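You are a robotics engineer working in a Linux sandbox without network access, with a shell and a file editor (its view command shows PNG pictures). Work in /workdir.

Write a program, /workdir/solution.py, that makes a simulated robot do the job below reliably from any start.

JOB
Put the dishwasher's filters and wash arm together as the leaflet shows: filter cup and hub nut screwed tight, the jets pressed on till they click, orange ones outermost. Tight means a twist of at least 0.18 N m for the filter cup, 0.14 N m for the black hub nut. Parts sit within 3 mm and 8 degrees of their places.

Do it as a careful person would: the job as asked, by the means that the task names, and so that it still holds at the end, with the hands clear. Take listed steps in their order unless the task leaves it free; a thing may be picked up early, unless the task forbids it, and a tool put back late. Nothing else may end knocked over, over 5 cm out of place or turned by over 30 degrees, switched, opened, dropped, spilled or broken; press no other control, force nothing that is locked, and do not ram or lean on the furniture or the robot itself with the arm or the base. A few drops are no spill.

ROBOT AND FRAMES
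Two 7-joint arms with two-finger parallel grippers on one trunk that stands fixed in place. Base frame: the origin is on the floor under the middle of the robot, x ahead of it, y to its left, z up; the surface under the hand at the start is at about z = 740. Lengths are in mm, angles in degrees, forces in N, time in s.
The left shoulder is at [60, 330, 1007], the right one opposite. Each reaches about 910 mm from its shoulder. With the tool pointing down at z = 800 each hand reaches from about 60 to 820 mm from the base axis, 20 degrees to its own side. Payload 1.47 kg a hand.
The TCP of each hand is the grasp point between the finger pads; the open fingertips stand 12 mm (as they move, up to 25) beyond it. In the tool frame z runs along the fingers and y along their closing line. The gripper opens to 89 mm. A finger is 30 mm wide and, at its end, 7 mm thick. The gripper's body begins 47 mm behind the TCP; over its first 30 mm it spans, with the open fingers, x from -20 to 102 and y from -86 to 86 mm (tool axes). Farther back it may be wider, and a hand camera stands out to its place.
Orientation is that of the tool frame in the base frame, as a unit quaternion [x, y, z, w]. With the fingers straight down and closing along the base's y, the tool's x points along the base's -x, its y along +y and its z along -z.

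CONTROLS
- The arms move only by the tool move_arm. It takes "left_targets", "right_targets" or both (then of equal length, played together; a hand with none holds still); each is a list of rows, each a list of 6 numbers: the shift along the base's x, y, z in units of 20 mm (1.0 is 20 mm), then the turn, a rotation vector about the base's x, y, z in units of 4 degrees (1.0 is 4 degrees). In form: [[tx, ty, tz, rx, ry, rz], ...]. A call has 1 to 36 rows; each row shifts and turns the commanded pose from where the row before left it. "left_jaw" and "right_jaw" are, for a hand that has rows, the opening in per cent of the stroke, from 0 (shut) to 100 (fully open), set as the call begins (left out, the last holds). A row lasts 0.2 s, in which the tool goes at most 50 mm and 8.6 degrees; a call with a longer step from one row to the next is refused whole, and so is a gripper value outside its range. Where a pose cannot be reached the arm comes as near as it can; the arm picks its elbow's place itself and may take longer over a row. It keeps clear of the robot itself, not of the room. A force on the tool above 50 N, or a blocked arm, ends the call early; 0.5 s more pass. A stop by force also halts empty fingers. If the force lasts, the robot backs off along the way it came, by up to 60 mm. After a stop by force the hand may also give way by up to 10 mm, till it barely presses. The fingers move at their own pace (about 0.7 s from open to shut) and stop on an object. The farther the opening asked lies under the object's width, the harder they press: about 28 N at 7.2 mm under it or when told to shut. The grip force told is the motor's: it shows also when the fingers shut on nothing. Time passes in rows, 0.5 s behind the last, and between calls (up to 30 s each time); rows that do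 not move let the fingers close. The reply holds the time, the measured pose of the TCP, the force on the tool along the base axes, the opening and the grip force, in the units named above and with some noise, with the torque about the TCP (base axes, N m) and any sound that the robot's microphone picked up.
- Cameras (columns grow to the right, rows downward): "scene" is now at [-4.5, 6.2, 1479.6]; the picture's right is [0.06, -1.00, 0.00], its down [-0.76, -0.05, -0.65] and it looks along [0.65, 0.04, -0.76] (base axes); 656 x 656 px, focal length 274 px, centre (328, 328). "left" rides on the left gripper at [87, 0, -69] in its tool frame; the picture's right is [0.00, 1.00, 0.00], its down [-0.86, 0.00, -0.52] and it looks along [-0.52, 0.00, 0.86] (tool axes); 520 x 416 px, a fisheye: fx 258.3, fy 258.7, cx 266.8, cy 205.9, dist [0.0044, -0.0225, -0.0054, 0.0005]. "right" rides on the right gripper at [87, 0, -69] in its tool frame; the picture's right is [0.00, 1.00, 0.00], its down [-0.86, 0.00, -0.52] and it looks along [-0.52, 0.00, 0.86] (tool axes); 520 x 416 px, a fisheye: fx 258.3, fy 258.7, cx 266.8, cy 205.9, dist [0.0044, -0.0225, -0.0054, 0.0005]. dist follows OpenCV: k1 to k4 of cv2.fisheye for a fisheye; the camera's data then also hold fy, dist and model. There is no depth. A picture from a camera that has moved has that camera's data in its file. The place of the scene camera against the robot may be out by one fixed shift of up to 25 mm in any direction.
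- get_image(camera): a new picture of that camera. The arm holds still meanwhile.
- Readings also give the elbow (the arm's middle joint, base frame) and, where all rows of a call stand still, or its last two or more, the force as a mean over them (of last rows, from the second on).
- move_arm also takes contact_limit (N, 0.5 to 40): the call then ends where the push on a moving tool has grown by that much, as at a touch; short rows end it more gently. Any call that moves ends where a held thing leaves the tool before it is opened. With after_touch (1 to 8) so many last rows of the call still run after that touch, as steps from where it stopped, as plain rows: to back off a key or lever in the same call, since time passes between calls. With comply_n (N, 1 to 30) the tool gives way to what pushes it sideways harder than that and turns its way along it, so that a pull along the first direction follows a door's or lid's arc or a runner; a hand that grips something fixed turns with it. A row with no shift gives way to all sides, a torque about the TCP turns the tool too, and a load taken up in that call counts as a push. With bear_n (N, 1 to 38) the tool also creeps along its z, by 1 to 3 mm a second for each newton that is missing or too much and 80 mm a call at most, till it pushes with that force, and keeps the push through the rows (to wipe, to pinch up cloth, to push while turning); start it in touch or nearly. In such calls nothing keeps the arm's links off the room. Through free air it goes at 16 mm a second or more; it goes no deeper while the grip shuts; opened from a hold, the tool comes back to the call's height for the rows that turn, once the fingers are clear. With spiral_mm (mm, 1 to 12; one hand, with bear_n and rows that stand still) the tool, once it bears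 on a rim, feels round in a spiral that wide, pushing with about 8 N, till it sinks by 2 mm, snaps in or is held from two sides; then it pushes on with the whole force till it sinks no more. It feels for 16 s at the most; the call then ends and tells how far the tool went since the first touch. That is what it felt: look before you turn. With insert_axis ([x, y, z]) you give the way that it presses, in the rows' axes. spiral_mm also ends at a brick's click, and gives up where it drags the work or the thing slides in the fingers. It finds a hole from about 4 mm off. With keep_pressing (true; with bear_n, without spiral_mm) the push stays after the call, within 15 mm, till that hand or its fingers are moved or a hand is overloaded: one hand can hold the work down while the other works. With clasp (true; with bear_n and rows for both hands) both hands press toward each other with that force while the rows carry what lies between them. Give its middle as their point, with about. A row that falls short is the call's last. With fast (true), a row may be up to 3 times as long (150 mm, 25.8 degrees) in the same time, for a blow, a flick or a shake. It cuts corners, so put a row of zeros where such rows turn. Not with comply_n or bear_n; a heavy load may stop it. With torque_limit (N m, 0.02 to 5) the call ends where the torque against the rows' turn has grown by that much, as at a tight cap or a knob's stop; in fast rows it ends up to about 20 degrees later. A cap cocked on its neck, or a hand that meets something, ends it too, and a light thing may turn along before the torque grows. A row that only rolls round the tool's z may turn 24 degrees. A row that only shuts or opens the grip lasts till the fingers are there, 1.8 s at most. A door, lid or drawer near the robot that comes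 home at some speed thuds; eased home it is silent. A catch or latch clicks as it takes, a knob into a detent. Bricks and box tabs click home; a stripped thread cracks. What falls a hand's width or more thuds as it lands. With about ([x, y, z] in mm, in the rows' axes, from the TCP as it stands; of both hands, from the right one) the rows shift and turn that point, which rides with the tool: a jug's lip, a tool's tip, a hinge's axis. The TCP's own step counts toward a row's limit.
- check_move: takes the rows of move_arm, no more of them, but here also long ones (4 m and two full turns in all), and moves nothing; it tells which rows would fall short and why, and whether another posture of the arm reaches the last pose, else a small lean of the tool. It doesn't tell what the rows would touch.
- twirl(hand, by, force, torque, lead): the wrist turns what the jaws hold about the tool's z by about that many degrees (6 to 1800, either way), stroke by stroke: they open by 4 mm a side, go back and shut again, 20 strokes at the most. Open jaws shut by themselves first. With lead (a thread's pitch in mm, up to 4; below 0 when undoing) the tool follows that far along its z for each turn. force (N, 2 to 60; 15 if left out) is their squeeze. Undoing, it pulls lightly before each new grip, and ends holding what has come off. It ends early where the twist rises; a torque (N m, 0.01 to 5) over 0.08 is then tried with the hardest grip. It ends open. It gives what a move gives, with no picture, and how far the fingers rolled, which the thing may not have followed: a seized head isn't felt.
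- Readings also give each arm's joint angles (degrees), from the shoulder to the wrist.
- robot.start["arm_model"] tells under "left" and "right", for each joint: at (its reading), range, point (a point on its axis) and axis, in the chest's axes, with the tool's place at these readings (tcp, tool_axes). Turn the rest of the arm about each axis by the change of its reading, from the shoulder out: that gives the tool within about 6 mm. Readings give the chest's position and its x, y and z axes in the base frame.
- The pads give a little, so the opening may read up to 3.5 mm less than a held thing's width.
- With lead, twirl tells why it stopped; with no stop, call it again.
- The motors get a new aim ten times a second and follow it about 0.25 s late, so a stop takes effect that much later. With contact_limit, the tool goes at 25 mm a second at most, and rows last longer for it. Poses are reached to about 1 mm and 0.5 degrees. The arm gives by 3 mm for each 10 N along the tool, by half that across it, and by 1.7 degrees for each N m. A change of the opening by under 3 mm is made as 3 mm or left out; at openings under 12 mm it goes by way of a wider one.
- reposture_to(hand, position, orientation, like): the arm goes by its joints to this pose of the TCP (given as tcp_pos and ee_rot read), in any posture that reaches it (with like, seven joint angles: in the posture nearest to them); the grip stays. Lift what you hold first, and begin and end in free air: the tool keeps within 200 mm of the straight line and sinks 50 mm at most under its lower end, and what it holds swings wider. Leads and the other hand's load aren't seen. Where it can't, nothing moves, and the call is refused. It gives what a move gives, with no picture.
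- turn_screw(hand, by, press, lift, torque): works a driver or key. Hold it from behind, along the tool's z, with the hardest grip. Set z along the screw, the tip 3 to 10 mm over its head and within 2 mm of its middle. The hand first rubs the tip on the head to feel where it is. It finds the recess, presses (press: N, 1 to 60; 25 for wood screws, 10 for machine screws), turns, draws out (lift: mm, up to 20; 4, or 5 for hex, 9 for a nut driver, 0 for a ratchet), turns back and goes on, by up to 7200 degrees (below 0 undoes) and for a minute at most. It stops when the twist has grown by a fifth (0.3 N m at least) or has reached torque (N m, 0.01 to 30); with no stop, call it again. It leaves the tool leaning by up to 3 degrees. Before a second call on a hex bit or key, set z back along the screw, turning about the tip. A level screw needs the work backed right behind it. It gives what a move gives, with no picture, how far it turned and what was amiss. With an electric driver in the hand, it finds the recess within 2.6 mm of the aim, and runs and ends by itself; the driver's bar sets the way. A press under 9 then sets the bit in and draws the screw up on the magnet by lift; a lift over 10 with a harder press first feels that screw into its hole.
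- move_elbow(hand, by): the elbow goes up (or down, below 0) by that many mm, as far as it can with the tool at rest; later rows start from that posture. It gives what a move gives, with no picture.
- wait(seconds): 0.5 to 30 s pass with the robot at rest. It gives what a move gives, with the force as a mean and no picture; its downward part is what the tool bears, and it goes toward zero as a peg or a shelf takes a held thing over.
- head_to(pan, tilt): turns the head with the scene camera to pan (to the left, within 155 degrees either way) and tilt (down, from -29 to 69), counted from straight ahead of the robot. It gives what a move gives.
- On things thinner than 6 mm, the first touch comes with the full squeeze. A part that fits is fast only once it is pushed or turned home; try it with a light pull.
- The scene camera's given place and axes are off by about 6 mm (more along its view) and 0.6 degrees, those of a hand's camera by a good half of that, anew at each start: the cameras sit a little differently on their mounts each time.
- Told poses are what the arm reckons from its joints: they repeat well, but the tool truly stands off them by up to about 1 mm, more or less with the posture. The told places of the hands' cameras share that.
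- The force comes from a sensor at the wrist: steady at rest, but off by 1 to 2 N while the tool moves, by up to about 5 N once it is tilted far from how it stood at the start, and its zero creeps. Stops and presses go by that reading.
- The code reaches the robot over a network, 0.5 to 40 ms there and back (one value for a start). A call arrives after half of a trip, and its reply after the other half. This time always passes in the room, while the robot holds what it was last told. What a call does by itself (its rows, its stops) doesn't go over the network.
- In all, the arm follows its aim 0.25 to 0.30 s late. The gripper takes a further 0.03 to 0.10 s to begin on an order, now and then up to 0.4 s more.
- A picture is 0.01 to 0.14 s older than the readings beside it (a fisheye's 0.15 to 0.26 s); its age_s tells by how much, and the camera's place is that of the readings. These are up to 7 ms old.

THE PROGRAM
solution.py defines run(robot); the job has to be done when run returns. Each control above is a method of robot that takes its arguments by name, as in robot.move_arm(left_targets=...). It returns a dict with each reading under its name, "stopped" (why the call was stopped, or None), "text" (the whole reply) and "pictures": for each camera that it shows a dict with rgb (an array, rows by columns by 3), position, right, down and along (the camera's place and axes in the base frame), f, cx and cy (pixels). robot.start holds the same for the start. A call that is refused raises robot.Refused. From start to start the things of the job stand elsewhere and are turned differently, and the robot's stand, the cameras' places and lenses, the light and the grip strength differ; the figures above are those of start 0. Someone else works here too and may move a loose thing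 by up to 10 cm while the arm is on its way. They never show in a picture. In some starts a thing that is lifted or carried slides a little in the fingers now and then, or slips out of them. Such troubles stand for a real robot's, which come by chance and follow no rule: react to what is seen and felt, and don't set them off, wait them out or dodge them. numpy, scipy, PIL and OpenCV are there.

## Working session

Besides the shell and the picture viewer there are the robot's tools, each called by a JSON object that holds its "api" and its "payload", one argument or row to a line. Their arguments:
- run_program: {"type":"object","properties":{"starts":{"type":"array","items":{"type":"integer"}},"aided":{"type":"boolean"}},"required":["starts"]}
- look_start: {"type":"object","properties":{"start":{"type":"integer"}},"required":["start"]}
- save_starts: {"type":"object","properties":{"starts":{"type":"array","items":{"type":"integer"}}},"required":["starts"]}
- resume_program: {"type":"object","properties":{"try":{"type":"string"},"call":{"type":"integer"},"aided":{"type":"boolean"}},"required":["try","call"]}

Start 0 reads:
t: 0.0
left_tcp_pos: [425.3, 182.1, 1041.4]
left_ee_rot: [0.001, 1.0, 0.001, 0.0]
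left_ft_force: [0.0, 0.0, 0.0]
left_ft_torque: [0.0, 0.0, 0.0]
left_grip_width: 88.9
left_grip_force: 0.0
left_joint angles: [39.2, -17.1, -14.9, 121.5, -4.6, 75.1, -153.9]
left_elbow: [39.0, 364.1, 1302.1]
right_tcp_pos: [416.4, -202.8, 1034.8]
right_ee_rot: [0.0, 1.0, 0.0, 0.0]
right_ft_force: [0.0, 0.0, 0.0]
right_ft_torque: [0.0, 0.0, 0.0]
right_grip_width: 88.9
right_grip_force: 0.0
right_joint angles: [79.8, -32.0, -47.8, 124.2, -23.5, 79.5, -138.7]
right_elbow: [76.0, -460.1, 1274.0]
chest position: [-0.0, 0.0, 1007.0]
chest axes: [[1.0, -0.0002, 0.0], [0.0002, 1.0, 0.0], [0.0, 0.0, 1.0]]
head pan, tilt: [3.7, 49.4]
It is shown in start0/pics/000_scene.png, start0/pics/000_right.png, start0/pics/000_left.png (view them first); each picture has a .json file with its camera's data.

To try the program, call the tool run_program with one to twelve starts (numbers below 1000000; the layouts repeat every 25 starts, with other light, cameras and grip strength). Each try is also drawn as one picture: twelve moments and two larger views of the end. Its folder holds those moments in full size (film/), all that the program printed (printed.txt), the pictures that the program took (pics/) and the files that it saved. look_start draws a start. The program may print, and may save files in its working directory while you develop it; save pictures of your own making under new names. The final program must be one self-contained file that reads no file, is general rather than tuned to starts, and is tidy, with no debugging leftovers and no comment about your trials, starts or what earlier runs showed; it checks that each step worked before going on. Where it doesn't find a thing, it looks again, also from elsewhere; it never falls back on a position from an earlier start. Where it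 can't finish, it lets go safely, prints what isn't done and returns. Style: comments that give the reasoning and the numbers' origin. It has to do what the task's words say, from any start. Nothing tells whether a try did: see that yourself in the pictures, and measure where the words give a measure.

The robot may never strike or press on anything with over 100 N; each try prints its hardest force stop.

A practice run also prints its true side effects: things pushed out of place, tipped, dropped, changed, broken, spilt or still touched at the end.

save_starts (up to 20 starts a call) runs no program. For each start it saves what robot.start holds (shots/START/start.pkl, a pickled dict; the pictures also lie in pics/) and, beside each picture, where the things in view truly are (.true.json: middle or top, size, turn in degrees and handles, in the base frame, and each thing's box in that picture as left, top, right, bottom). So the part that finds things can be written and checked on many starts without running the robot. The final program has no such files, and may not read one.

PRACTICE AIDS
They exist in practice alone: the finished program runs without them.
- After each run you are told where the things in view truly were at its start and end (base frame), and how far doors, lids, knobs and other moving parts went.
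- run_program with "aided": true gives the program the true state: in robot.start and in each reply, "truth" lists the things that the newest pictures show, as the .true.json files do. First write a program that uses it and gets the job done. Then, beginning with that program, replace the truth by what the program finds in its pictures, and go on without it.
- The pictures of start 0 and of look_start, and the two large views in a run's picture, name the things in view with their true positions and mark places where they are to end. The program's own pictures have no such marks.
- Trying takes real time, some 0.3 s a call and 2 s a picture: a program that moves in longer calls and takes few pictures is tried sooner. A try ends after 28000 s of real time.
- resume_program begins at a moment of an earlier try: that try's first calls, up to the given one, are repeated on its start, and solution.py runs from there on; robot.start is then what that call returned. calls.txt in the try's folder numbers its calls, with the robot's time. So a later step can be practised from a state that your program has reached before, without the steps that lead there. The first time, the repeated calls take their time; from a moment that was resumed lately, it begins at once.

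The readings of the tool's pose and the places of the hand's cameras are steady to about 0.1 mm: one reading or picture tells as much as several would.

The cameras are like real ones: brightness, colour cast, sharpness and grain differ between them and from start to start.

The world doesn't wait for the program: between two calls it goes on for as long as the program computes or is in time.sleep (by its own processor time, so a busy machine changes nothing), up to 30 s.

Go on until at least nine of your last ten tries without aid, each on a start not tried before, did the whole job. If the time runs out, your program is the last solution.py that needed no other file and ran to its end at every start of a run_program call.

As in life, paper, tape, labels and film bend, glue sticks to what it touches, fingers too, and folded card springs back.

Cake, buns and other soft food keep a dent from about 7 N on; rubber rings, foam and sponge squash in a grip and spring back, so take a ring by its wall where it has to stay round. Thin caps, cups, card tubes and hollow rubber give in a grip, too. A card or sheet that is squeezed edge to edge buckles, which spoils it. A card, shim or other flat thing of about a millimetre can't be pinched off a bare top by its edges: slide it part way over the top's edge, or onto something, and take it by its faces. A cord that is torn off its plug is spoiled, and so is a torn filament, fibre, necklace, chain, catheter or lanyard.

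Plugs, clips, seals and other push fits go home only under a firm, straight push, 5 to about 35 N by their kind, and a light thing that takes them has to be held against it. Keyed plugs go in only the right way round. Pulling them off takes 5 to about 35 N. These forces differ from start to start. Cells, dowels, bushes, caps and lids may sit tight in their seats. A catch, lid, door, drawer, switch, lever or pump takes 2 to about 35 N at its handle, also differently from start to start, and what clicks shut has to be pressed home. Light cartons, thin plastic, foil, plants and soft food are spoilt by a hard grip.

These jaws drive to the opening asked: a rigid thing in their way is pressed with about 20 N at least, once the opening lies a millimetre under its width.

```bash
cd /workdir; ls -laR . | head -50; cat start0/pics/*.json; nproc; free -g; python -V
```

```text
.:
total 16
drwxr-xr-x  4 agent agent 4096 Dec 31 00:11 .
drwxr-xr-x 22 root  root  4096 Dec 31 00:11 ..
drwxr-xr-x  2 agent agent 4096 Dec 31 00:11 pics
drwxr-xr-x  3 agent agent 4096 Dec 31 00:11 start0

./pics:
total 8
drwxr-xr-x 2 agent agent 4096 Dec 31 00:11 .
drwxr-xr-x 4 agent agent 4096 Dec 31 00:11 ..

./start0:
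total 12
drwxr-xr-x 3 agent agent 4096 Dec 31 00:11 .
drwxr-xr-x 4 agent agent 4096 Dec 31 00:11 ..
drwxr-xr-x 2 agent agent 4096 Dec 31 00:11 pics

./start0/pics:
total 1052
drwxr-xr-x 2 agent agent   4096 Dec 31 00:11 .
drwxr-xr-x 3 agent agent   4096 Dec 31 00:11 ..
-rw-r--r-- 1 agent agent    270 Jan  1  1970 000_left.json
-rw-r--r-- 1 agent agent 303319 Jan  1  1970 000_left.png
-rw-r--r-- 1 agent agent    273 Jan  1  1970 000_right.json
-rw-r--r-- 1 agent agent 236088 Jan  1  1970 000_right.png
-rw-r--r-- 1 agent agent    190 Jan  1  1970 000_scene.json
-rw-r--r-- 1 agent agent 510675 Jan  1  1970 000_scene.png
{"position": [339.4, 183.4, 1110.8], "right": [0.0013, 1.0, 0.0009], "down": [0.8563, -0.0015, 0.5166], "along": [0.5166, 0.0001, -0.8563], "f": 258.3, "cx": 266.8, "cy": 205.9, "fy": 258.7, "dist": [0.0044, -0.0225, -0.0054, 0.0005], "model": "fisheye", "age_s": 0.197}{"position": [329.9, -202.5, 1104.5], "right": [0.0005, 1.0, -0.0006], "down": [0.8564, -0.0001, 0.5164], "along": [0.5164, -0.0008, -0.8564], "f": 258.3, "cx": 266.8, "cy": 205.9, "fy": 258.7, "dist": [0.0044, -0.0225, -0.0054, 0.0005], "model": "fisheye", "age_s": 0.204}{"position": [-4.5, 6.2, 1479.6], "right": [0.0635, -0.998, 0.0], "down": [-0.7573, -0.0482, -0.6513], "along": [0.65, 0.0413, -0.7588], "f": 273.6, "cx": 328.0, "cy": 328.0, "age_s": 0.031}2
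               total        used        free      shared  buff/cache   available
Mem:               3           0           3           0           0           3
Swap:              0           0           0
Python 3.13.15
```

View /workdir/start0/pics/000_scene.png

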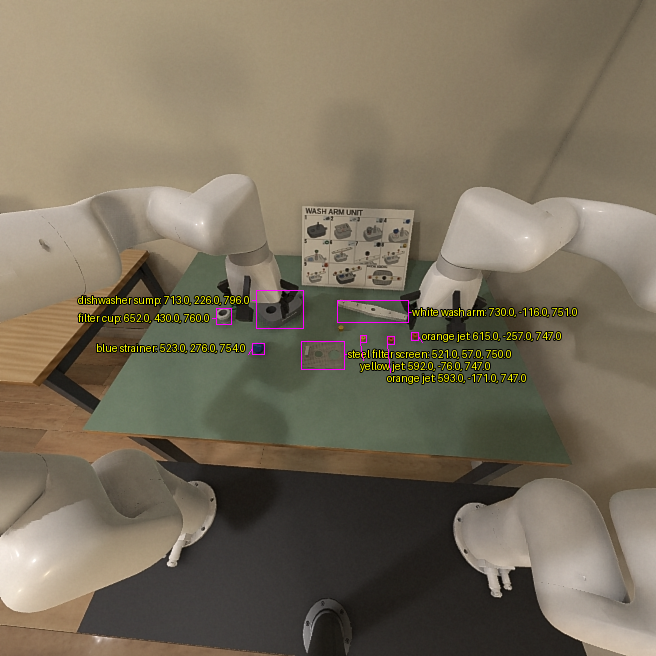

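View /workdir/start0/pics/000_right.png

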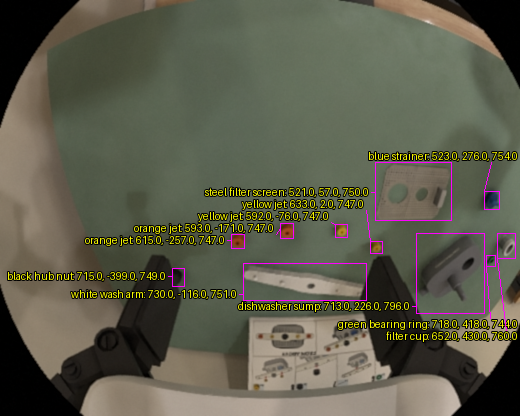

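View /workdir/start0/pics/000_left.png

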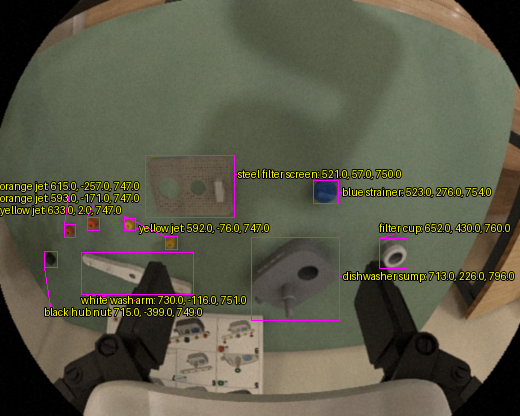

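{"api": "save_starts", "payload": {
  "starts": [0,1,2,3,4,5,6,7,8,9,10,11]
}}

```text
shots/0: start.pkl, pics/000_scene.true.json, pics/000_right.true.json, pics/000_left.true.json
shots/1: start.pkl, pics/000_scene.true.json, pics/000_right.true.json, pics/000_left.true.json
shots/2: start.pkl, pics/000_scene.true.json, pics/000_right.true.json, pics/000_left.true.json
shots/3: start.pkl, pics/000_scene.true.json, pics/000_right.true.json, pics/000_left.true.json
shots/4: start.pkl, pics/000_scene.true.json, pics/000_right.true.json, pics/000_left.true.json
shots/5: start.pkl, pics/000_scene.true.json, pics/000_right.true.json, pics/000_left.true.json
shots/6: start.pkl, pics/000_scene.true.json, pics/000_right.true.json, pics/000_left.true.json
shots/7: start.pkl, pics/000_scene.true.json, pics/000_right.true.json, pics/000_left.true.json
shots/8: start.pkl, pics/000_scene.true.json, pics/000_right.true.json, pics/000_left.true.json
shots/9: start.pkl, pics/000_scene.true.json, pics/000_right.true.json, pics/000_left.true.json
shots/10: start.pkl, pics/000_scene.true.json, pics/000_right.true.json, pics/000_left.true.json
shots/11: start.pkl, pics/000_scene.true.json, pics/000_right.true.json, pics/000_left.true.json
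```

{"api": "look_start", "payload": {
  "start": 1
}}

```text
t: 0.0
left_tcp_pos: [365.7, 139.4, 1079.5]
left_ee_rot: [0.0, 1.0, 0.001, 0.0]
left_ft_force: [0.0, 0.0, 0.0]
left_ft_torque: [0.0, 0.0, 0.0]
left_grip_width: 88.7
left_grip_force: 0.0
left_joint angles: [53.6, -24.2, -17.1, 120.8, -7.0, 82.6, -141.2]
left_elbow: [28.8, 399.0, 1294.9]
right_tcp_pos: [434.2, -159.6, 1020.0]
right_ee_rot: [0.0, 1.0, 0.0, 0.0]
right_ft_force: [0.0, 0.0, 0.0]
right_ft_torque: [0.0, 0.0, 0.0]
right_grip_width: 88.7
right_grip_force: 0.0
right_joint angles: [83.0, -21.7, -50.7, 121.1, -17.3, 73.8, -140.6]
right_elbow: [90.9, -411.9, 1292.1]
chest position: [-0.1, 0.1, 1006.9]
chest axes: [[1.0, -0.0002, 0.0], [0.0002, 1.0, 0.0], [0.0, 0.0, 1.0]]
head pan, tilt: [7.4, 51.1]
pictures: runs/002_start1/pics/000_scene.png, runs/002_start1/pics/000_right.png, runs/002_start1/pics/000_left.png
```

```bash
cd /workdir; for c in scene right left; do echo $c; cat shots/0/pics/000_$c.true.json; echo; done; python -c "
import pickle
s=pickle.load(open('shots/0/start.pkl','rb'))
for k,v in s.items():
    if k=='pictures':
        for c,p in v.items(): print(c,{a:(b if a!='rgb' else b.shape) for a,b in p.items()})
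    else: print(k,repr(v))
"; pip list 2>/dev/null
```

```text
scene
{"time_s": 0.0, "things": [{"name": "dishwasher sump", "centre": [713.0, 226.0, 796.0], "size": [179.0, 120.0, 112.0], "yaw": -43.0, "tilt": 0, "foot_top_z": [740.0, 852.0], "box": [256, 290, 303, 328]}, {"name": "steel filter screen", "centre": [521.0, 57.0, 750.0], "size": [140.0, 108.0, 20.0], "yaw": 90.0, "tilt": 0, "foot_top_z": [740.0, 760.0], "box": [301, 341, 344, 369]}, {"name": "blue strainer", "centre": [523.0, 276.0, 754.0], "size": [40.0, 40.0, 29.0], "yaw": -102.0, "tilt": 0, "foot_top_z": [740.0, 769.0], "box": [252, 343, 264, 354]}, {"name": "green bearing ring", "centre": [718.0, 418.0, 744.0], "size": [28.0, 27.0, 9.0], "yaw": 93.0, "tilt": 0, "foot_top_z": [740.0, 749.0]}, {"name": "white wash arm", "centre": [730.0, -116.0, 751.0], "size": [278.0, 44.0, 23.0], "yaw": 75.0, "tilt": 0, "foot_top_z": [740.0, 763.0], "box": [337, 300, 408, 322]}, {"name": "filter cup", "centre": [652.0, 430.0, 760.0], "size": [48.0, 48.0, 40.0], "yaw": -138.0, "tilt": 0, "foot_top_z": [740.0, 780.0], "box": [216, 308, 231, 324]}, {"name": "black hub nut", "centre": [715.0, -399.0, 749.0], "size": [32.0, 32.0, 19.0], "yaw": 3.0, "tilt": 0, "foot_top_z": [740.0, 759.0]}, {"name": "yellow jet", "centre": [592.0, -76.0, 747.0], "size": [18.0, 18.0, 15.0], "yaw": 127.0, "tilt": 0, "foot_top_z": [740.0, 755.0], "box": [360, 335, 366, 342]}, {"name": "yellow jet", "centre": [633.0, 2.0, 747.0], "size": [18.0, 18.0, 15.0], "yaw": -44.0, "tilt": 0, "foot_top_z": [740.0, 755.0]}, {"name": "orange jet", "centre": [593.0, -171.0, 747.0], "size": [22.0, 22.0, 15.0], "yaw": -9.0, "tilt": 0, "foot_top_z": [740.0, 755.0], "box": [387, 336, 394, 344]}, {"name": "orange jet", "centre": [615.0, -257.0, 747.0], "size": [22.0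, 22.0, 15.0], "yaw": 164.0, "tilt": 0, "foot_top_z": [740.0, 755.0], "box": [411, 332, 418, 340]}]}
right
{"time_s": 0.0, "things": [{"name": "dishwasher sump", "centre": [713.0, 226.0, 796.0], "size": [179.0, 120.0, 112.0], "yaw": -43.0, "tilt": 0, "foot_top_z": [740.0, 852.0], "box": [416, 233, 484, 313]}, {"name": "steel filter screen", "centre": [521.0, 57.0, 750.0], "size": [140.0, 108.0, 20.0], "yaw": 90.0, "tilt": 0, "foot_top_z": [740.0, 760.0], "box": [375, 162, 451, 220]}, {"name": "blue strainer", "centre": [523.0, 276.0, 754.0], "size": [40.0, 40.0, 29.0], "yaw": -102.0, "tilt": 0, "foot_top_z": [740.0, 769.0], "box": [484, 191, 499, 209]}, {"name": "green bearing ring", "centre": [718.0, 418.0, 744.0], "size": [28.0, 27.0, 9.0], "yaw": 93.0, "tilt": 0, "foot_top_z": [740.0, 749.0], "box": [486, 255, 495, 266]}, {"name": "white wash arm", "centre": [730.0, -116.0, 751.0], "size": [278.0, 44.0, 23.0], "yaw": 75.0, "tilt": 0, "foot_top_z": [740.0, 763.0], "box": [243, 263, 366, 300]}, {"name": "filter cup", "centre": [652.0, 430.0, 760.0], "size": [48.0, 48.0, 40.0], "yaw": -138.0, "tilt": 0, "foot_top_z": [740.0, 780.0], "box": [497, 233, 515, 258]}, {"name": "black hub nut", "centre": [715.0, -399.0, 749.0], "size": [32.0, 32.0, 19.0], "yaw": 3.0, "tilt": 0, "foot_top_z": [740.0, 759.0], "box": [172, 268, 184, 286]}, {"name": "yellow jet", "centre": [592.0, -76.0, 747.0], "size": [18.0, 18.0, 15.0], "yaw": 127.0, "tilt": 0, "foot_top_z": [740.0, 755.0], "box": [335, 224, 347, 237]}, {"name": "yellow jet", "centre": [633.0, 2.0, 747.0], "size": [18.0, 18.0, 15.0], "yaw": -44.0, "tilt": 0, "foot_top_z": [740.0, 755.0], "box": [370, 241, 382, 253]}, {"name": "orange jet", "centre": [593.0, -171.0, 747.0], "size": [22.0, 22.0, 15.0], "yaw": -9.0, "tilt": 0, "foot_top_z":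 [740.0, 755.0], "box": [280, 223, 293, 238]}, {"name": "orange jet", "centre": [615.0, -257.0, 747.0], "size": [22.0, 22.0, 15.0], "yaw": 164.0, "tilt": 0, "foot_top_z": [740.0, 755.0], "box": [231, 234, 244, 248]}]}
left
{"time_s": 0.0, "things": [{"name": "dishwasher sump", "centre": [713.0, 226.0, 796.0], "size": [179.0, 120.0, 112.0], "yaw": -43.0, "tilt": 0, "foot_top_z": [740.0, 852.0], "box": [251, 237, 339, 320]}, {"name": "steel filter screen", "centre": [521.0, 57.0, 750.0], "size": [140.0, 108.0, 20.0], "yaw": 90.0, "tilt": 0, "foot_top_z": [740.0, 760.0], "box": [145, 155, 234, 217]}, {"name": "blue strainer", "centre": [523.0, 276.0, 754.0], "size": [40.0, 40.0, 29.0], "yaw": -102.0, "tilt": 0, "foot_top_z": [740.0, 769.0], "box": [313, 180, 338, 203]}, {"name": "green bearing ring", "centre": [718.0, 418.0, 744.0], "size": [28.0, 27.0, 9.0], "yaw": 93.0, "tilt": 0, "foot_top_z": [740.0, 749.0]}, {"name": "white wash arm", "centre": [730.0, -116.0, 751.0], "size": [278.0, 44.0, 23.0], "yaw": 75.0, "tilt": 0, "foot_top_z": [740.0, 763.0], "box": [81, 252, 193, 294]}, {"name": "filter cup", "centre": [652.0, 430.0, 760.0], "size": [48.0, 48.0, 40.0], "yaw": -138.0, "tilt": 0, "foot_top_z": [740.0, 780.0], "box": [379, 238, 407, 268]}, {"name": "black hub nut", "centre": [715.0, -399.0, 749.0], "size": [32.0, 32.0, 19.0], "yaw": 3.0, "tilt": 0, "foot_top_z": [740.0, 759.0], "box": [44, 251, 57, 267]}, {"name": "yellow jet", "centre": [592.0, -76.0, 747.0], "size": [18.0, 18.0, 15.0], "yaw": 127.0, "tilt": 0, "foot_top_z": [740.0, 755.0], "box": [124, 218, 135, 230]}, {"name": "yellow jet", "centre": [633.0, 2.0, 747.0], "size": [18.0, 18.0, 15.0], "yaw": -44.0, "tilt": 0, "foot_top_z": [740.0, 755.0], "box": [165, 236, 177, 249]}, {"name": "orange jet", "centre":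 [593.0, -171.0, 747.0], "size": [22.0, 22.0, 15.0], "yaw": -9.0, "tilt": 0, "foot_top_z": [740.0, 755.0], "box": [87, 217, 99, 230]}, {"name": "orange jet", "centre": [615.0, -257.0, 747.0], "size": [22.0, 22.0, 15.0], "yaw": 164.0, "tilt": 0, "foot_top_z": [740.0, 755.0], "box": [64, 224, 75, 237]}]}
stopped None
text 't: 0.0\nleft_tcp_pos: [425.3, 182.1, 1041.4]\nleft_ee_rot: [0.001, 1.0, 0.001, 0.0]\nleft_ft_force: [0.0, 0.0, 0.0]\nleft_ft_torque: [0.0, 0.0, 0.0]\nleft_grip_width: 88.9\nleft_grip_force: 0.0\nleft_joint angles: [39.2, -17.1, -14.9, 121.5, -4.6, 75.1, -153.9]\nleft_elbow: [39.0, 364.1, 1302.1]\nright_tcp_pos: [416.4, -202.8, 1034.8]\nright_ee_rot: [0.0, 1.0, 0.0, 0.0]\nright_ft_force: [0.0, 0.0, 0.0]\nright_ft_torque: [0.0, 0.0, 0.0]\nright_grip_width: 88.9\nright_grip_force: 0.0\nright_joint angles: [79.8, -32.0, -47.8, 124.2, -23.5, 79.5, -138.7]\nright_elbow: [76.0, -460.1, 1274.0]\nchest position: [-0.0, 0.0, 1007.0]\nchest axes: [[1.0, -0.0002, 0.0], [0.0002, 1.0, 0.0], [0.0, 0.0, 1.0]]\nhead pan, tilt: [3.7, 49.4]'
t 0.0
left_tcp_pos [425.3, 182.1, 1041.4]
left_ee_rot [0.001, 1.0, 0.001, 0.0]
left_ft_force [0.0, 0.0, 0.0]
left_ft_torque [0.0, 0.0, 0.0]
left_grip_width 88.9
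left_grip_force 0.0
left_joint angles [39.2, -17.1, -14.9, 121.5, -4.6, 75.1, -153.9]
left_elbow [39.0, 364.1, 1302.1]
right_tcp_pos [416.4, -202.8, 1034.8]
right_ee_rot [0.0, 1.0, 0.0, 0.0]
right_ft_force [0.0, 0.0, 0.0]
right_ft_torque [0.0, 0.0, 0.0]
right_grip_width 88.9
right_grip_force 0.0
right_joint angles [79.8, -32.0, -47.8, 124.2, -23.5, 79.5, -138.7]
right_elbow [76.0, -460.1, 1274.0]
chest position [-0.0, 0.0, 1007.0]
chest axes [[1.0, -0.0002, 0.0], [0.0002, 1.0, 0.0], [0.0, 0.0, 1.0]]
head pan, tilt [3.7, 49.4]
scene {'position': array([  -4.5,    6.2, 1479.6]), 'right': array([ 0.0635, -0.998 ,  0.    ]), 'down': array([-0.7573, -0.0482, -0.6513]), 'along': array([ 0.65  ,  0.0413, -0.7588]), 'f': 273.6, 'cx': 328.0, 'cy': 328.0, 'age_s': 0.031, 'rgb': (656, 656, 3)}
right {'position': array([ 329.9, -202.5, 1104.5]), 'right': array([ 5.e-04,  1.e+00, -6.e-04]), 'down': array([ 8.564e-01, -1.000e-04,  5.164e-01]), 'along': array([ 5.164e-01, -8.000e-04, -8.564e-01]), 'f': 258.3, 'cx': 266.8, 'cy': 205.9, 'fy': 258.7, 'dist': array([ 0.0044, -0.0225, -0.0054,  0.0005]), 'model': 'fisheye', 'age_s': 0.204, 'rgb': (416, 520, 3)}
left {'position': array([ 339.4,  183.4, 1110.8]), 'right': array([1.3e-03, 1.0e+00, 9.0e-04]), 'down': array([ 0.8563, -0.0015,  0.5166]), 'along': array([ 5.166e-01,  1.000e-04, -8.563e-01]), 'f': 258.3, 'cx': 266.8, 'cy': 205.9, 'fy': 258.7, 'dist': array([ 0.0044, -0.0225, -0.0054,  0.0005]), 'model': 'fisheye', 'age_s': 0.197, 'rgb': (416, 520, 3)}
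arm_model {'left': {'at': [39.23, -17.09, -14.94, 121.54, -4.55, 75.06, -153.95], 'range': [[-175.0, 175.0], [-116.0, 118.0], [-175.0, 175.0], [-3.0, 181.0], [-175.0, 175.0], [-95.0, 178.0], [-175.0, 175.0]], 'point': [[60.0, 330.0, 0.0], [60.0, 330.0, 0.0], [-6.7, 384.5, 280.1], [39.4, 364.3, 295.0], [357.2, 215.5, 281.2], [357.2, 215.5, 281.2], [425.5, 182.1, 184.2]], 'axis': [[0.0, 0.0, -1.0], [0.6324, 0.7746, 0.0], [0.2276, -0.1858, -0.9559], [0.4201, 0.9043, -0.0758], [-0.8677, 0.4248, 0.2581], [0.4399, 0.8981, 0.0009], [-0.0001, -0.001, 1.0]], 'slides': [False, False, False, False, False, False, False], 'tcp': [425.5, 182.3, 34.4], 'tool_axes': [[-1.0, 0.0008, -0.0001], [0.0008, 1.0, 0.001], [0.0001, 0.001, -1.0]]}, 'right': {'at': [79.83, -32.01, -47.79, 124.2, -23.55, 79.54, -138.71], 'range': [[-175.0, 175.0], [-116.0, 118.0], [-175.0, 175.0], [-3.0, 181.0], [-175.0, 175.0], [-95.0, 178.0], [-175.0, 175.0]], 'point': [[60.0, -330.0, 0.0], [60.0, -330.0, 0.0], [32.6, -482.9, 248.4], [76.1, -460.3, 267.1], [359.3, -252.8, 274.7], [359.3, -252.8, 274.7], [416.4, -202.7, 177.7]], 'axis': [[0.0, 0.0, 1.0], [-0.9843, 0.1766, 0.0], [-0.0936, -0.5218, 0.8479], [-0.5504, 0.7368, 0.3927], [0.7388, 0.6489, -0.182], [-0.66, 0.7513, -0.0002], [-0.0001, -0.0004, -1.0]], 'slides': [False, False, False, False, False, False, False], 'tcp': [416.4, -202.7, 27.9], 'tool_axes': [[-1.0, -0.0001, 0.0001], [-0.0001, 1.0, -0.0004], [-0.0001, -0.0004, -1.0]]}}
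```

View /workdir/runs/002_start1/pics/000_scene.png

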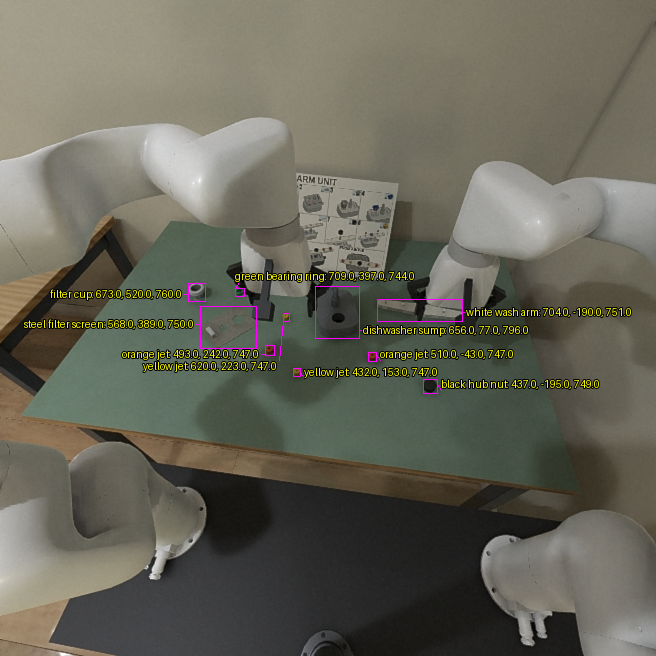

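{"api": "save_starts", "payload": {
  "starts": [12,13,14,15,16,17,18,19,20,21,22,23,24]
}}

```text
shots/12: start.pkl, pics/000_scene.true.json, pics/000_right.true.json, pics/000_left.true.json
shots/13: start.pkl, pics/000_scene.true.json, pics/000_right.true.json, pics/000_left.true.json
shots/14: start.pkl, pics/000_scene.true.json, pics/000_right.true.json, pics/000_left.true.json
shots/15: start.pkl, pics/000_scene.true.json, pics/000_right.true.json, pics/000_left.true.json
shots/16: start.pkl, pics/000_scene.true.json, pics/000_right.true.json, pics/000_left.true.json
shots/17: start.pkl, pics/000_scene.true.json, pics/000_right.true.json, pics/000_left.true.json
shots/18: start.pkl, pics/000_scene.true.json, pics/000_right.true.json, pics/000_left.true.json
shots/19: start.pkl, pics/000_scene.true.json, pics/000_right.true.json, pics/000_left.true.json
shots/20: start.pkl, pics/000_scene.true.json, pics/000_right.true.json, pics/000_left.true.json
shots/21: start.pkl, pics/000_scene.true.json, pics/000_right.true.json, pics/000_left.true.json
shots/22: start.pkl, pics/000_scene.true.json, pics/000_right.true.json, pics/000_left.true.json
shots/23: start.pkl, pics/000_scene.true.json, pics/000_right.true.json, pics/000_left.true.json
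shots/24: start.pkl, pics/000_scene.true.json, pics/000_right.true.json, pics/000_left.true.json
```

```bash
cd /workdir; cat > lay.py <<'E'
import json,glob,pickle
for s in range(25):
    d={}
    for c in ['scene','left','right']:
        for t in json.load(open(f'shots/{s}/pics/000_{c}.true.json'))['things']:
            d[(t['name'],tuple(t['centre']))]=t
    st=pickle.load(open(f'shots/{s}/start.pkl','rb'))
    print(s,st['left_tcp_pos'],st['right_tcp_pos'],st['head pan, tilt'],round(st['pictures']['scene']['f']),st['pictures']['left']['f'],st['pictures']['right']['f'])
    print('   ',' | '.join(f"{t['name'].split()[-1] if 'jet' not in t['name'] else t['name'][0]+'j'} {t['centre'][0]:.0f},{t['centre'][1]:.0f},{t['centre'][2]:.0f} {t['yaw']:.0f} {'x'.join(str(int(v)) for v in t['size'])}" for k,t in sorted(d.items())))
E
python lay.py; python -m pip list 2>/dev/null; python -c "import cv2,scipy,numpy;print(cv2.__version__,scipy.__version__,numpy.__version__)"; python -c "import matplotlib"
```

```text
0 [425.3, 182.1, 1041.4] [416.4, -202.8, 1034.8] [3.7, 49.4] 274 258.3 258.3
    nut 715,-399,749 3 32x32x19 | strainer 523,276,754 -102 40x40x29 | sump 713,226,796 -43 179x120x112 | cup 652,430,760 -138 48x48x40 | ring 718,418,744 93 28x27x9 | oj 593,-171,747 -9 22x22x15 | oj 615,-257,747 164 22x22x15 | screen 521,57,750 90 140x108x20 | arm 730,-116,751 75 278x44x23 | yj 592,-76,747 127 18x18x15 | yj 633,2,747 -44 18x18x15
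1 [365.7, 139.4, 1079.5] [434.2, -159.6, 1020.0] [7.4, 51.1] 329 258.3 258.3
    nut 437,-195,749 -50 32x32x19 | strainer 745,298,754 -147 40x40x29 | sump 656,77,796 16 179x120x112 | cup 673,520,760 -100 48x48x40 | ring 709,397,744 89 28x27x9 | oj 493,242,747 -74 22x22x15 | oj 510,-43,747 88 22x22x15 | screen 568,389,750 138 140x108x20 | arm 704,-190,751 -95 278x44x23 | yj 432,153,747 89 18x18x15 | yj 620,223,747 -97 18x18x15
2 [431.1, 167.9, 997.0] [388.1, -251.7, 1104.6] [3.5, 53.1] 295 258.3 258.3
    nut 356,-166,749 27 32x32x19 | strainer 610,207,754 43 40x40x29 | sump 623,63,796 -1 179x120x112 | cup 518,457,760 -3 48x48x40 | ring 704,336,744 78 28x27x9 | oj 458,-168,747 117 22x22x15 | oj 553,-46,747 22 22x22x15 | screen 477,232,750 34 140x108x20 | arm 584,-304,751 -34 278x44x23 | yj 499,66,747 171 18x18x15 | yj 663,-87,747 -83 18x18x15
3 [430.6, 170.5, 1074.2] [408.1, -217.9, 1090.4] [-2.0, 50.1] 253 258.3 258.3
    nut 596,-157,749 170 32x32x19 | strainer 706,478,754 -127 40x40x29 | sump 713,-43,796 -78 179x120x112 | cup 586,429,760 -157 48x48x40 | ring 525,118,744 -4 28x27x9 | oj 417,-62,747 -123 22x22x15 | oj 504,-223,747 56 22x22x15 | screen 595,235,750 110 140x108x20 | arm 849,-327,751 -50 278x44x23 | yj 551,-358,747 136 18x18x15 | yj 672,115,747 -54 18x18x15
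4 [435.8, 155.1, 1018.7] [464.1, -263.7, 1020.8] [10.2, 59.4] 321 258.3 258.3
    nut 613,-245,749 134 32x32x19 | strainer 484,431,754 -26 40x40x29 | sump 580,18,796 105 179x120x112 | cup 694,479,760 60 48x48x40 | ring 752,101,744 -91 28x27x9 | oj 489,-153,747 98 22x22x15 | oj 696,137,747 77 22x22x15 | screen 721,312,750 94 140x108x20 | arm 820,-283,751 105 278x44x23 | yj 621,208,747 60 18x18x15 | yj 719,-209,747 -32 18x18x15
5 [380.0, 570.8, 1068.8] [423.3, -187.2, 1061.9] [-6.6, 55.9] 259 258.3 258.3
    nut 543,-129,749 31 32x32x19 | strainer 549,225,754 180 40x40x29 | sump 413,62,796 163 179x120x112 | cup 756,153,760 -20 48x48x40 | ring 651,278,744 177 28x27x9 | oj 514,-300,747 -5 22x22x15 | oj 568,-361,747 17 22x22x15 | screen 717,3,750 -164 140x108x20 | arm 745,-275,751 -53 278x44x23 | yj 562,-37,747 89 18x18x15 | yj 629,-101,747 -94 18x18x15
6 [445.8, 124.3, 1042.4] [453.9, -305.1, 1010.5] [0.2, 50.8] 248 258.3 258.3
    nut 720,-337,749 -153 32x32x19 | strainer 424,252,754 2 40x40x29 | sump 561,-137,796 -87 179x120x112 | cup 591,376,760 137 48x48x40 | ring 721,301,744 -4 28x27x9 | oj 464,-169,747 -178 22x22x15 | oj 531,40,747 -3 22x22x15 | screen 752,161,750 -36 140x108x20 | arm 776,-156,751 -77 278x44x23 | yj 536,81,747 75 18x18x15 | yj 672,-255,747 -44 18x18x15
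7 [431.6, 167.9, 1074.1] [468.2, -274.8, 996.0] [3.6, 52.7] 249 258.3 258.3
    nut 480,-224,749 93 32x32x19 | strainer 426,401,754 172 40x40x29 | sump 659,1,796 4 179x120x112 | cup 632,426,760 17 48x48x40 | ring 674,334,744 24 28x27x9 | oj 483,-53,747 1 22x22x15 | oj 501,79,747 -90 22x22x15 | screen 523,218,750 -151 140x108x20 | arm 688,-319,751 109 278x44x23 | yj 430,-327,747 106 18x18x15 | yj 433,-35,747 -113 18x18x15
8 [388.3, 54.1, 1056.7] [401.1, -231.3, 1081.6] [2.7, 54.2] 251 258.3 258.3
    nut 715,-183,749 -39 32x32x19 | strainer 655,44,754 30 40x40x29 | sump 469,-7,796 143 179x120x112 | cup 576,366,760 111 48x48x40 | ring 752,309,744 -174 28x27x9 | oj 340,-204,747 9 22x22x15 | oj 552,-160,747 130 22x22x15 | screen 489,233,750 -106 140x108x20 | arm 633,-201,751 -88 278x44x23 | yj 449,-183,747 86 18x18x15 | yj 550,-320,747 55 18x18x15
9 [460.5, 225.7, 996.2] [378.0, -105.1, 1072.3] [1.4, 52.3] 309 258.3 258.3
    nut 568,87,749 16 32x32x19 | strainer 479,304,754 161 40x40x29 | sump 742,103,796 -31 179x120x112 | cup 502,160,760 77 48x48x40 | ring 567,357,744 76 28x27x9 | oj 489,-98,747 177 22x22x15 | oj 778,-166,747 32 22x22x15 | screen 754,354,750 157 140x108x20 | arm 682,-202,751 80 278x44x23 | yj 567,34,747 50 18x18x15 | yj 588,-73,747 -121 18x18x15
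10 [432.6, 164.2, 1037.8] [420.2, -194.8, 1032.0] [6.4, 51.5] 250 258.3 258.3
    nut 421,18,749 37 32x32x19 | strainer 706,277,754 -18 40x40x29 | sump 535,136,796 -165 179x120x112 | cup 716,146,760 115 48x48x40 | ring 615,452,744 153 28x27x9 | oj 441,-123,747 -49 22x22x15 | oj 573,-309,747 146 22x22x15 | screen 453,320,750 150 140x108x20 | arm 717,-195,751 91 278x44x23 | yj 638,-67,747 154 18x18x15 | yj 657,-114,747 -71 18x18x15
11 [354.0, 602.1, 1032.2] [373.6, -121.0, 1069.2] [4.5, 50.9] 247 258.3 258.3
    nut 498,-79,749 -151 32x32x19 | strainer 808,424,754 -3 40x40x29 | sump 685,61,796 34 179x120x112 | cup 765,222,760 50 48x48x40 | ring 527,390,744 27 28x27x9 | oj 523,74,747 1 22x22x15 | oj 578,-257,747 -73 22x22x15 | screen 630,327,750 84 140x108x20 | arm 694,-341,751 -107 278x44x23 | yj 452,85,747 135 18x18x15 | yj 537,129,747 178 18x18x15
12 [351.5, 172.8, 1102.3] [433.2, -164.6, 1038.1] [0.9, 54.3] 280 258.3 258.3
    nut 666,-57,749 106 32x32x19 | strainer 594,200,754 -107 40x40x29 | sump 441,73,796 49 179x120x112 | cup 569,451,760 89 48x48x40 | ring 709,162,744 128 28x27x9 | oj 482,-108,747 -85 22x22x15 | oj 553,-145,747 5 22x22x15 | screen 390,340,750 -165 140x108x20 | arm 665,-324,751 74 278x44x23 | yj 618,111,747 -42 18x18x15 | yj 699,0,747 -159 18x18x15
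13 [321.5, 633.3, 1019.7] [441.1, -139.0, 1027.9] [10.4, 43.3] 324 258.3 258.3
    nut 528,-204,749 -179 32x32x19 | strainer 735,347,754 37 40x40x29 | sump 477,221,796 -98 179x120x112 | cup 602,492,760 -140 48x48x40 | ring 762,422,744 -119 28x27x9 | oj 454,-101,747 -77 22x22x15 | oj 675,81,747 94 22x22x15 | screen 779,524,750 172 140x108x20 | arm 727,-154,751 -72 278x44x23 | yj 616,122,747 -89 18x18x15 | yj 629,-58,747 106 18x18x15
14 [388.2, 50.5, 1059.4] [400.9, -231.7, 1034.6] [-1.3, 52.6] 262 258.3 258.3
    nut 464,-379,749 65 32x32x19 | strainer 698,375,754 71 40x40x29 | sump 454,-38,796 5 179x120x112 | cup 715,143,760 -109 48x48x40 | ring 726,66,744 -53 28x27x9 | oj 470,-330,747 80 22x22x15 | oj 564,-452,747 127 22x22x15 | screen 470,248,750 -90 140x108x20 | arm 700,-184,751 -104 278x44x23 | yj 577,-74,747 171 18x18x15 | yj 613,-239,747 -25 18x18x15
15 [374.9, 113.1, 1097.5] [402.7, -228.0, 1037.6] [4.7, 52.1] 278 258.3 258.3
    nut 736,-13,749 -155 32x32x19 | strainer 599,224,754 108 40x40x29 | sump 489,-16,796 -134 179x120x112 | cup 792,159,760 -82 48x48x40 | ring 534,396,744 101 28x27x9 | oj 655,-106,747 -21 22x22x15 | oj 679,95,747 174 22x22x15 | screen 785,450,750 -148 140x108x20 | arm 774,-252,751 95 278x44x23 | yj 555,-216,747 -59 18x18x15 | yj 669,-182,747 -175 18x18x15
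16 [418.3, 196.8, 1063.0] [447.2, -119.5, 1019.4] [10.4, 51.8] 261 258.3 258.3
    nut 405,-105,749 -48 32x32x19 | strainer 674,570,754 -129 40x40x29 | sump 604,93,796 -168 179x120x112 | cup 676,457,760 -101 48x48x40 | ring 675,315,744 -135 28x27x9 | oj 712,-124,747 -160 22x22x15 | oj 726,246,747 -90 22x22x15 | screen 510,355,750 -27 140x108x20 | arm 786,-220,751 -94 278x44x23 | yj 591,-96,747 -104 18x18x15 | yj 656,-226,747 -120 18x18x15
17 [396.5, 546.9, 1096.5] [496.7, -304.0, 1006.2] [0.8, 45.3] 315 258.3 258.3
    nut 582,-432,749 -131 32x32x19 | strainer 430,387,754 1 40x40x29 | sump 672,-28,796 -92 179x120x112 | cup 712,159,760 -80 48x48x40 | ring 479,-36,744 -80 28x27x9 | oj 524,-86,747 -58 22x22x15 | oj 638,-210,747 -102 22x22x15 | screen 503,151,750 147 140x108x20 | arm 716,-303,751 85 278x44x23 | yj 470,-154,747 -35 18x18x15 | yj 773,55,747 1 18x18x15
18 [502.5, 58.8, 1027.1] [394.3, -242.1, 1093.9] [1.7, 50.6] 294 258.3 258.3
    nut 521,-170,749 70 32x32x19 | strainer 402,190,754 26 40x40x29 | sump 527,8,796 -81 179x120x112 | cup 590,396,760 -152 48x48x40 | ring 702,28,744 16 28x27x9 | leaflet 905,58,873 -88 420x193x265 | oj 687,82,747 97 22x22x15 | oj 706,-406,747 103 22x22x15 | screen 561,229,750 -76 140x108x20 | arm 689,-208,751 -90 278x44x23 | yj 507,-306,747 69 18x18x15 | yj 751,-288,747 130 18x18x15
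19 [477.7, 221.2, 1002.3] [438.2, -148.7, 1014.0] [5.6, 55.8] 261 258.3 258.3
    nut 492,-200,749 -113 32x32x19 | strainer 602,362,754 -9 40x40x29 | sump 672,175,796 6 179x120x112 | cup 422,211,760 112 48x48x40 | ring 538,325,744 -172 28x27x9 | oj 595,-142,747 34 22x22x15 | oj 614,-21,747 -158 22x22x15 | screen 425,65,750 88 140x108x20 | arm 728,-144,751 -109 278x44x23 | yj 486,-129,747 78 18x18x15 | yj 574,-266,747 11 18x18x15
20 [416.7, 201.2, 1051.0] [381.2, -90.1, 1060.1] [10.9, 49.5] 267 258.3 258.3
    nut 700,-8,749 122 32x32x19 | strainer 414,427,754 165 40x40x29 | sump 697,155,796 168 179x120x112 | cup 488,351,760 -80 48x48x40 | ring 709,340,744 -94 28x27x9 | oj 513,221,747 -2 22x22x15 | oj 655,47,747 25 22x22x15 | screen 464,26,750 -91 140x108x20 | arm 745,-225,751 -89 278x44x23 | yj 552,-216,747 180 18x18x15 | yj 733,283,747 87 18x18x15
21 [449.7, 110.1, 1036.3] [449.1, -324.9, 1052.4] [0.9, 59.2] 323 258.3 258.3
    nut 712,-38,749 11 32x32x19 | strainer 656,270,754 -72 40x40x29 | sump 369,-138,796 -142 179x120x112 | cup 755,168,760 56 48x48x40 | ring 524,84,744 -43 28x27x9 | oj 634,1,747 79 22x22x15 | oj 818,-233,747 -12 22x22x15 | screen 483,371,750 -174 140x108x20 | arm 582,-316,751 70 278x44x23 | yj 482,-269,747 -144 18x18x15 | yj 588,185,747 51 18x18x15
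22 [481.6, 98.0, 1073.2] [431.0, -307.6, 1006.7] [4.6, 51.6] 297 258.3 258.3
    nut 478,-261,749 -122 32x32x19 | strainer 438,323,754 174 40x40x29 | sump 626,-8,796 -94 179x120x112 | cup 576,233,760 124 48x48x40 | ring 742,24,744 146 28x27x9 | oj 579,-229,747 101 22x22x15 | oj 740,-72,747 -55 22x22x15 | screen 444,-51,750 158 140x108x20 | arm 716,-358,751 -86 278x44x23 | yj 411,-203,747 122 18x18x15 | yj 565,129,747 -130 18x18x15
23 [452.4, 99.6, 1012.8] [356.8, -295.0, 1100.0] [-1.5, 53.7] 286 258.3 258.3
    nut 613,-143,749 158 32x32x19 | strainer 616,107,754 -72 40x40x29 | sump 577,-31,796 -5 179x120x112 | cup 688,318,760 22 48x48x40 | ring 721,41,744 34 28x27x9 | oj 434,92,747 -32 22x22x15 | oj 477,-347,747 68 22x22x15 | screen 462,226,750 57 140x108x20 | arm 714,-233,751 -91 278x44x23 | yj 342,-122,747 -68 18x18x15 | yj 510,-151,747 73 18x18x15
24 [369.8, 128.6, 1086.3] [572.7, -306.8, 1003.3] [2.6, 54.3] 304 258.3 258.3
    nut 432,-1,749 -106 32x32x19 | strainer 475,116,754 -74 40x40x29 | sump 606,13,796 -94 179x120x112 | cup 570,203,760 93 48x48x40 | ring 710,413,744 -6 28x27x9 | oj 705,-172,747 -61 22x22x15 | oj 734,-9,747 -95 22x22x15 | screen 420,378,750 -124 140x108x20 | arm 588,-352,751 123 278x44x23 | yj 610,-118,747 -67 18x18x15 | yj 663,156,747 96 18x18x15
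4.12.0 1.16.1 2.3.5Traceback (most recent call last):
  File "<string>", line 1, in <module>
    import matplotlib
ModuleNotFoundError: No module named 'matplotlib'
```

```bash
cd /workdir; mkdir -p dev; cat > dev/base.py <<'E'
import numpy as np, cv2, pickle, json
from scipy.spatial.transform import Rotation as Rot
DOWN=np.diag([-1.,1.,-1.])
def Rz(a): return Rot.from_euler('z',a,degrees=True).as_matrix()
def Ry(a): return Rot.from_euler('y',a,degrees=True).as_matrix()
def Rx(a): return Rot.from_euler('x',a,degrees=True).as_matrix()
class B:
    def __init__(s,robot):
        s.r=robot; s.last=robot.start; s.n=0
    def pose(s,h):
        return np.array(s.last[h+'_tcp_pos'],float),Rot.from_quat(s.last[h+'_ee_rot']).as_matrix()
    def call(s,name,**k):
        o=getattr(s.r,name)(**k)
        if 'left_tcp_pos' in o: s.last=o
        return o
    def go(s,h,p,R=None,jaw=None,step=45,turn=8,hold=0,**k):
        p0,R0=s.pose(h)
        if R is None: R=R0
        d=np.array(p,float)-p0; w=Rot.from_matrix(R@R0.T).as_rotvec(degrees=True)
        n=max(1,int(np.ceil(max(np.linalg.norm(d)/step,np.linalg.norm(w)/turn))))
        rows=[list(d/n/20)+list(w/n/4)]*n+[[0]*6]*hold
        while rows:
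            a={h+'_targets':[[float(v) for v in r] for r in rows[:36]]}; rows=rows[36:]
            if jaw is not None: a[h+'_jaw']=jaw
            o=s.call('move_arm',**a,**k)
            if o['stopped']: print('STOP',o['stopped']); break
        return o
    def pic(s,cam,name=None):
        o=s.r.get_image(camera=cam); p=o['pictures'][cam]
        if name: pickle.dump((p,{k:v for k,v in o.items() if k!='pictures'},{k:v for k,v in s.last.items() if k!='pictures'}),open(name+'.pkl','wb'))
        return p
E
python - <<'E'
import pickle,numpy as np
s=pickle.load(open('/workdir/shots/0/start.pkl','rb'));p=s['pictures']['scene']
for u,v in [(302,289),(405,291)]:
    d=p['along']+p['right']*(u-328)/p['f']+p['down']*(v-328)/p['f']
    print(p['position']+d*(740-p['position'][2])/d[2])
E
cat dev/base.py > solution.py; cat >> solution.py <<'E'
CAM=np.array([87,0,-69.])
def run(robot):
    b=B(robot)
    R=Ry(-44)@DOWN
    for i,c in enumerate([(600,-60,930),(700,-150,950),(700,40,950),(690,-150,870),(690,-60,870),(690,40,870)]):
        o=b.go('right',np.array(c)-R@CAM,R)
        if i==0: print(o['text'], list(o.keys()), list(o['pictures'].keys()))
        print(b.pose('right')[0],np.array(c)-R@CAM)
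        b.pic('right',f'leaf{i}')
    o=robot.get_image(camera='right'); print(o['text'],list(o.keys()))
    import os; print(os.getcwd(), os.listdir('.'))
E
```

```text
[830.55718892 165.02313734 740.        ]
[ 844.88565147 -250.78416198  740.        ]
```

{"api": "run_program", "payload": {
  "starts": [0]
}}

```text
start 0: the program ran to its end; ended at 12 s after 13 calls; force stops 0; side effects: none; picture: runs/004_start0/film.png
truly, at the start (base frame, mm): dishwasher sump middle [713.0, 226.0, 796.0], turned -43.0 degrees; steel filter screen middle [521.0, 57.0, 750.0], turned 90.0 degrees; blue strainer middle [523.0, 276.0, 754.0], turned -102.0 degrees; green bearing ring middle [718.0, 418.0, 744.0], turned 93.0 degrees; white wash arm middle [730.0, -116.0, 751.0], turned 75.0 degrees; filter cup middle [652.0, 430.0, 760.0], turned -138.0 degrees; black hub nut middle [715.0, -399.0, 749.0], turned 3.0 degrees; yellow jet middle [592.0, -76.0, 747.0], turned 127.0 degrees; yellow jet middle [633.0, 2.0, 747.0], turned -44.0 degrees; orange jet middle [593.0, -171.0, 747.0], turned -9.0 degrees; orange jet middle [615.0, -257.0, 747.0], turned 164.0 degrees
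truly, at the end (base frame, mm): dishwasher sump middle [713.0, 226.0, 796.0], turned -43.0 degrees; steel filter screen middle [521.0, 57.0, 750.0], turned 90.0 degrees; blue strainer middle [523.0, 276.0, 754.0], turned -102.0 degrees; white wash arm middle [730.0, -116.0, 751.0], turned 75.0 degrees; filter cup middle [652.0, 430.0, 760.0], turned -138.0 degrees; black hub nut middle [715.0, -399.0, 749.0], turned 3.0 degrees; yellow jet middle [592.0, -76.0, 747.0], turned 127.0 degrees; yellow jet middle [633.0, 2.0, 747.0], turned -44.0 degrees; orange jet middle [593.0, -171.0, 747.0], turned -9.0 degrees; orange jet middle [615.0, -257.0, 747.0], turned 164.0 degrees; leaflet middle [957.0, -37.0, 873.0], turned -91.0 degrees
t: 2.3
left_tcp_pos: [425.4, 182.2, 1041.4]
left_ee_rot: [0.0, 1.0, 0.0, 0.0]
left_ft_force: [0.0, -0.2, 0.0]
left_ft_torque: [0.02, -0.01, -0.01]
left_grip_width: 88.9
left_grip_force: 0.1
left_joint angles: [39.2, -17.1, -14.9, 121.5, -4.6, 75.0, -153.9]
left_elbow: [39.0, 364.1, 1302.1]
right_tcp_pos: [710.5, -59.7, 940.7]
right_ee_rot: [0.001, 0.929, -0.002, 0.371]
right_ft_force: [-0.3, 0.1, -0.7]
right_ft_torque: [-0.01, -0.1, -0.01]
right_grip_width: 88.9
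right_grip_force: 0.1
right_joint angles: [65.1, 36.5, -45.8, 103.4, 11.0, 11.2, -155.5]
right_elbow: [180.0, -161.1, 1221.0]
right joints allow a turn about the tool's z of: [360.0, -60.0]
chest position: [0.1, 0.0, 1007.0]
chest axes: [[1.0, 0.0001, 0.0], [-0.0001, 1.0, 0.0], [0.0, 0.0, 1.0]]
head pan, tilt: [3.7, 49.4] ['stopped', 'text', 't', 'left_tcp_pos', 'left_ee_rot', 'left_ft_force', 'left_ft_torque', 'left_grip_width', 'left_grip_force', 'left_joint angles', 'left_elbow', 'right_tcp_pos', 'right_ee_rot', 'right_ft_force', 'right_ft_torque', 'right_grip_width', 'right_grip_force', 'right_joint angles', 'right_elbow', "right joints allow a turn about the tool's z of", 'chest position', 'chest axes', 'head pan, tilt', 'pictures'] []
[710.5 -59.7 940.7] [710.51399019 -60.         940.80083201]
[ 810.9 -149.1  961.5] [ 810.51399019 -150.          960.80083201]
[810.5  39.6 960.7] [810.51399019  40.         960.80083201]
[ 800.6 -150.8  880.9] [ 800.51399019 -150.          880.80083201]
[801.  -60.8 880.9] [800.51399019 -60.         880.80083201]
[800.8  40.8 881.2] [800.51399019  40.         880.80083201]
taken ['stopped', 'text', 'taken', 'pictures']
/workdir/runs/004_start0 ['.link', 'solution.py', 'leaf2.pkl', 'leaf1.pkl', 'leaf4.pkl', 'leaf5.pkl', 'printed.txt', 'leaf0.pkl', 'pics', 'leaf3.pkl']
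```

```bash
cd /workdir; ls runs/004_start0 runs/004_start0/pics; cat runs/004_start0/calls.txt | cut -c1-200; cat > dev/view.py <<'E'
import numpy as np,cv2,pickle,sys
def project(p,P):
    P=np.atleast_2d(P)-p['position']
    x,y,z=P@p['right'],P@p['down'],P@p['along']
    if 'dist' in p:
        r=np.hypot(x,y)+1e-12; th=np.arctan2(r,z); k=p['dist']
        td=th*(1+k[0]*th**2+k[1]*th**4+k[2]*th**6+k[3]*th**8)
        return np.stack([p['cx']+p['f']*td*x/r,p['cy']+p['fy']*td*y/r],1)
    return np.stack([p['cx']+p['f']*x/z,p['cy']+p['f']*y/z],1)
def ortho(p,o,ux,uy,w,h,s):
    u,v=np.meshgrid(np.arange(w)-w/2,np.arange(h)-h/2)
    P=np.array(o)+(u.reshape(-1,1)*np.array(ux)+v.reshape(-1,1)*np.array(uy))*s
    m=project(p,P).reshape(h,w,2).astype('f')
    return cv2.remap(np.ascontiguousarray(p['rgb']),m[...,0],m[...,1],cv2.INTER_CUBIC)
def save(n,im): cv2.imwrite(n,im[...,::-1])
E
python - <<'E'
import sys; sys.path.insert(0,'/workdir/dev')
from view import *
ims=[pickle.load(open(f'/workdir/runs/004_start0/leaf{i}.pkl','rb'))[0] for i in range(6)]
r=[cv2.resize(p['rgb'][::-1,::-1],None,fx=1.2,fy=1.2,interpolation=cv2.INTER_CUBIC) for p in ims]
save('/tmp/a.png',np.vstack([np.hstack(r[:3]),np.hstack(r[3:])]))
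E
```

```text
runs/004_start0:
calls.txt
film
film.png
leaf0.pkl
leaf1.pkl
leaf2.pkl
leaf3.pkl
leaf4.pkl
leaf5.pkl
pics
printed.txt
solution.py

runs/004_start0/pics:
000_left.json
000_left.png
000_right.json
000_right.png
000_scene.json
000_scene.png
002_right.json
002_right.png
004_right.json
004_right.png
007_right.json
007_right.png
009_right.json
009_right.png
011_right.json
011_right.png
014_right.json
014_right.png
015_right.json
015_right.png
1 2.3 s move_arm
2 2.3 s get_image
3 4.4 s move_arm
4 4.4 s get_image
5 6.0 s move_arm
6 6.0 s get_image
7 7.7 s move_arm
8 7.7 s get_image
9 9.6 s move_arm
10 9.6 s get_image
11 11.6 s move_arm
12 11.6 s get_image
13 11.6 s get_image
```

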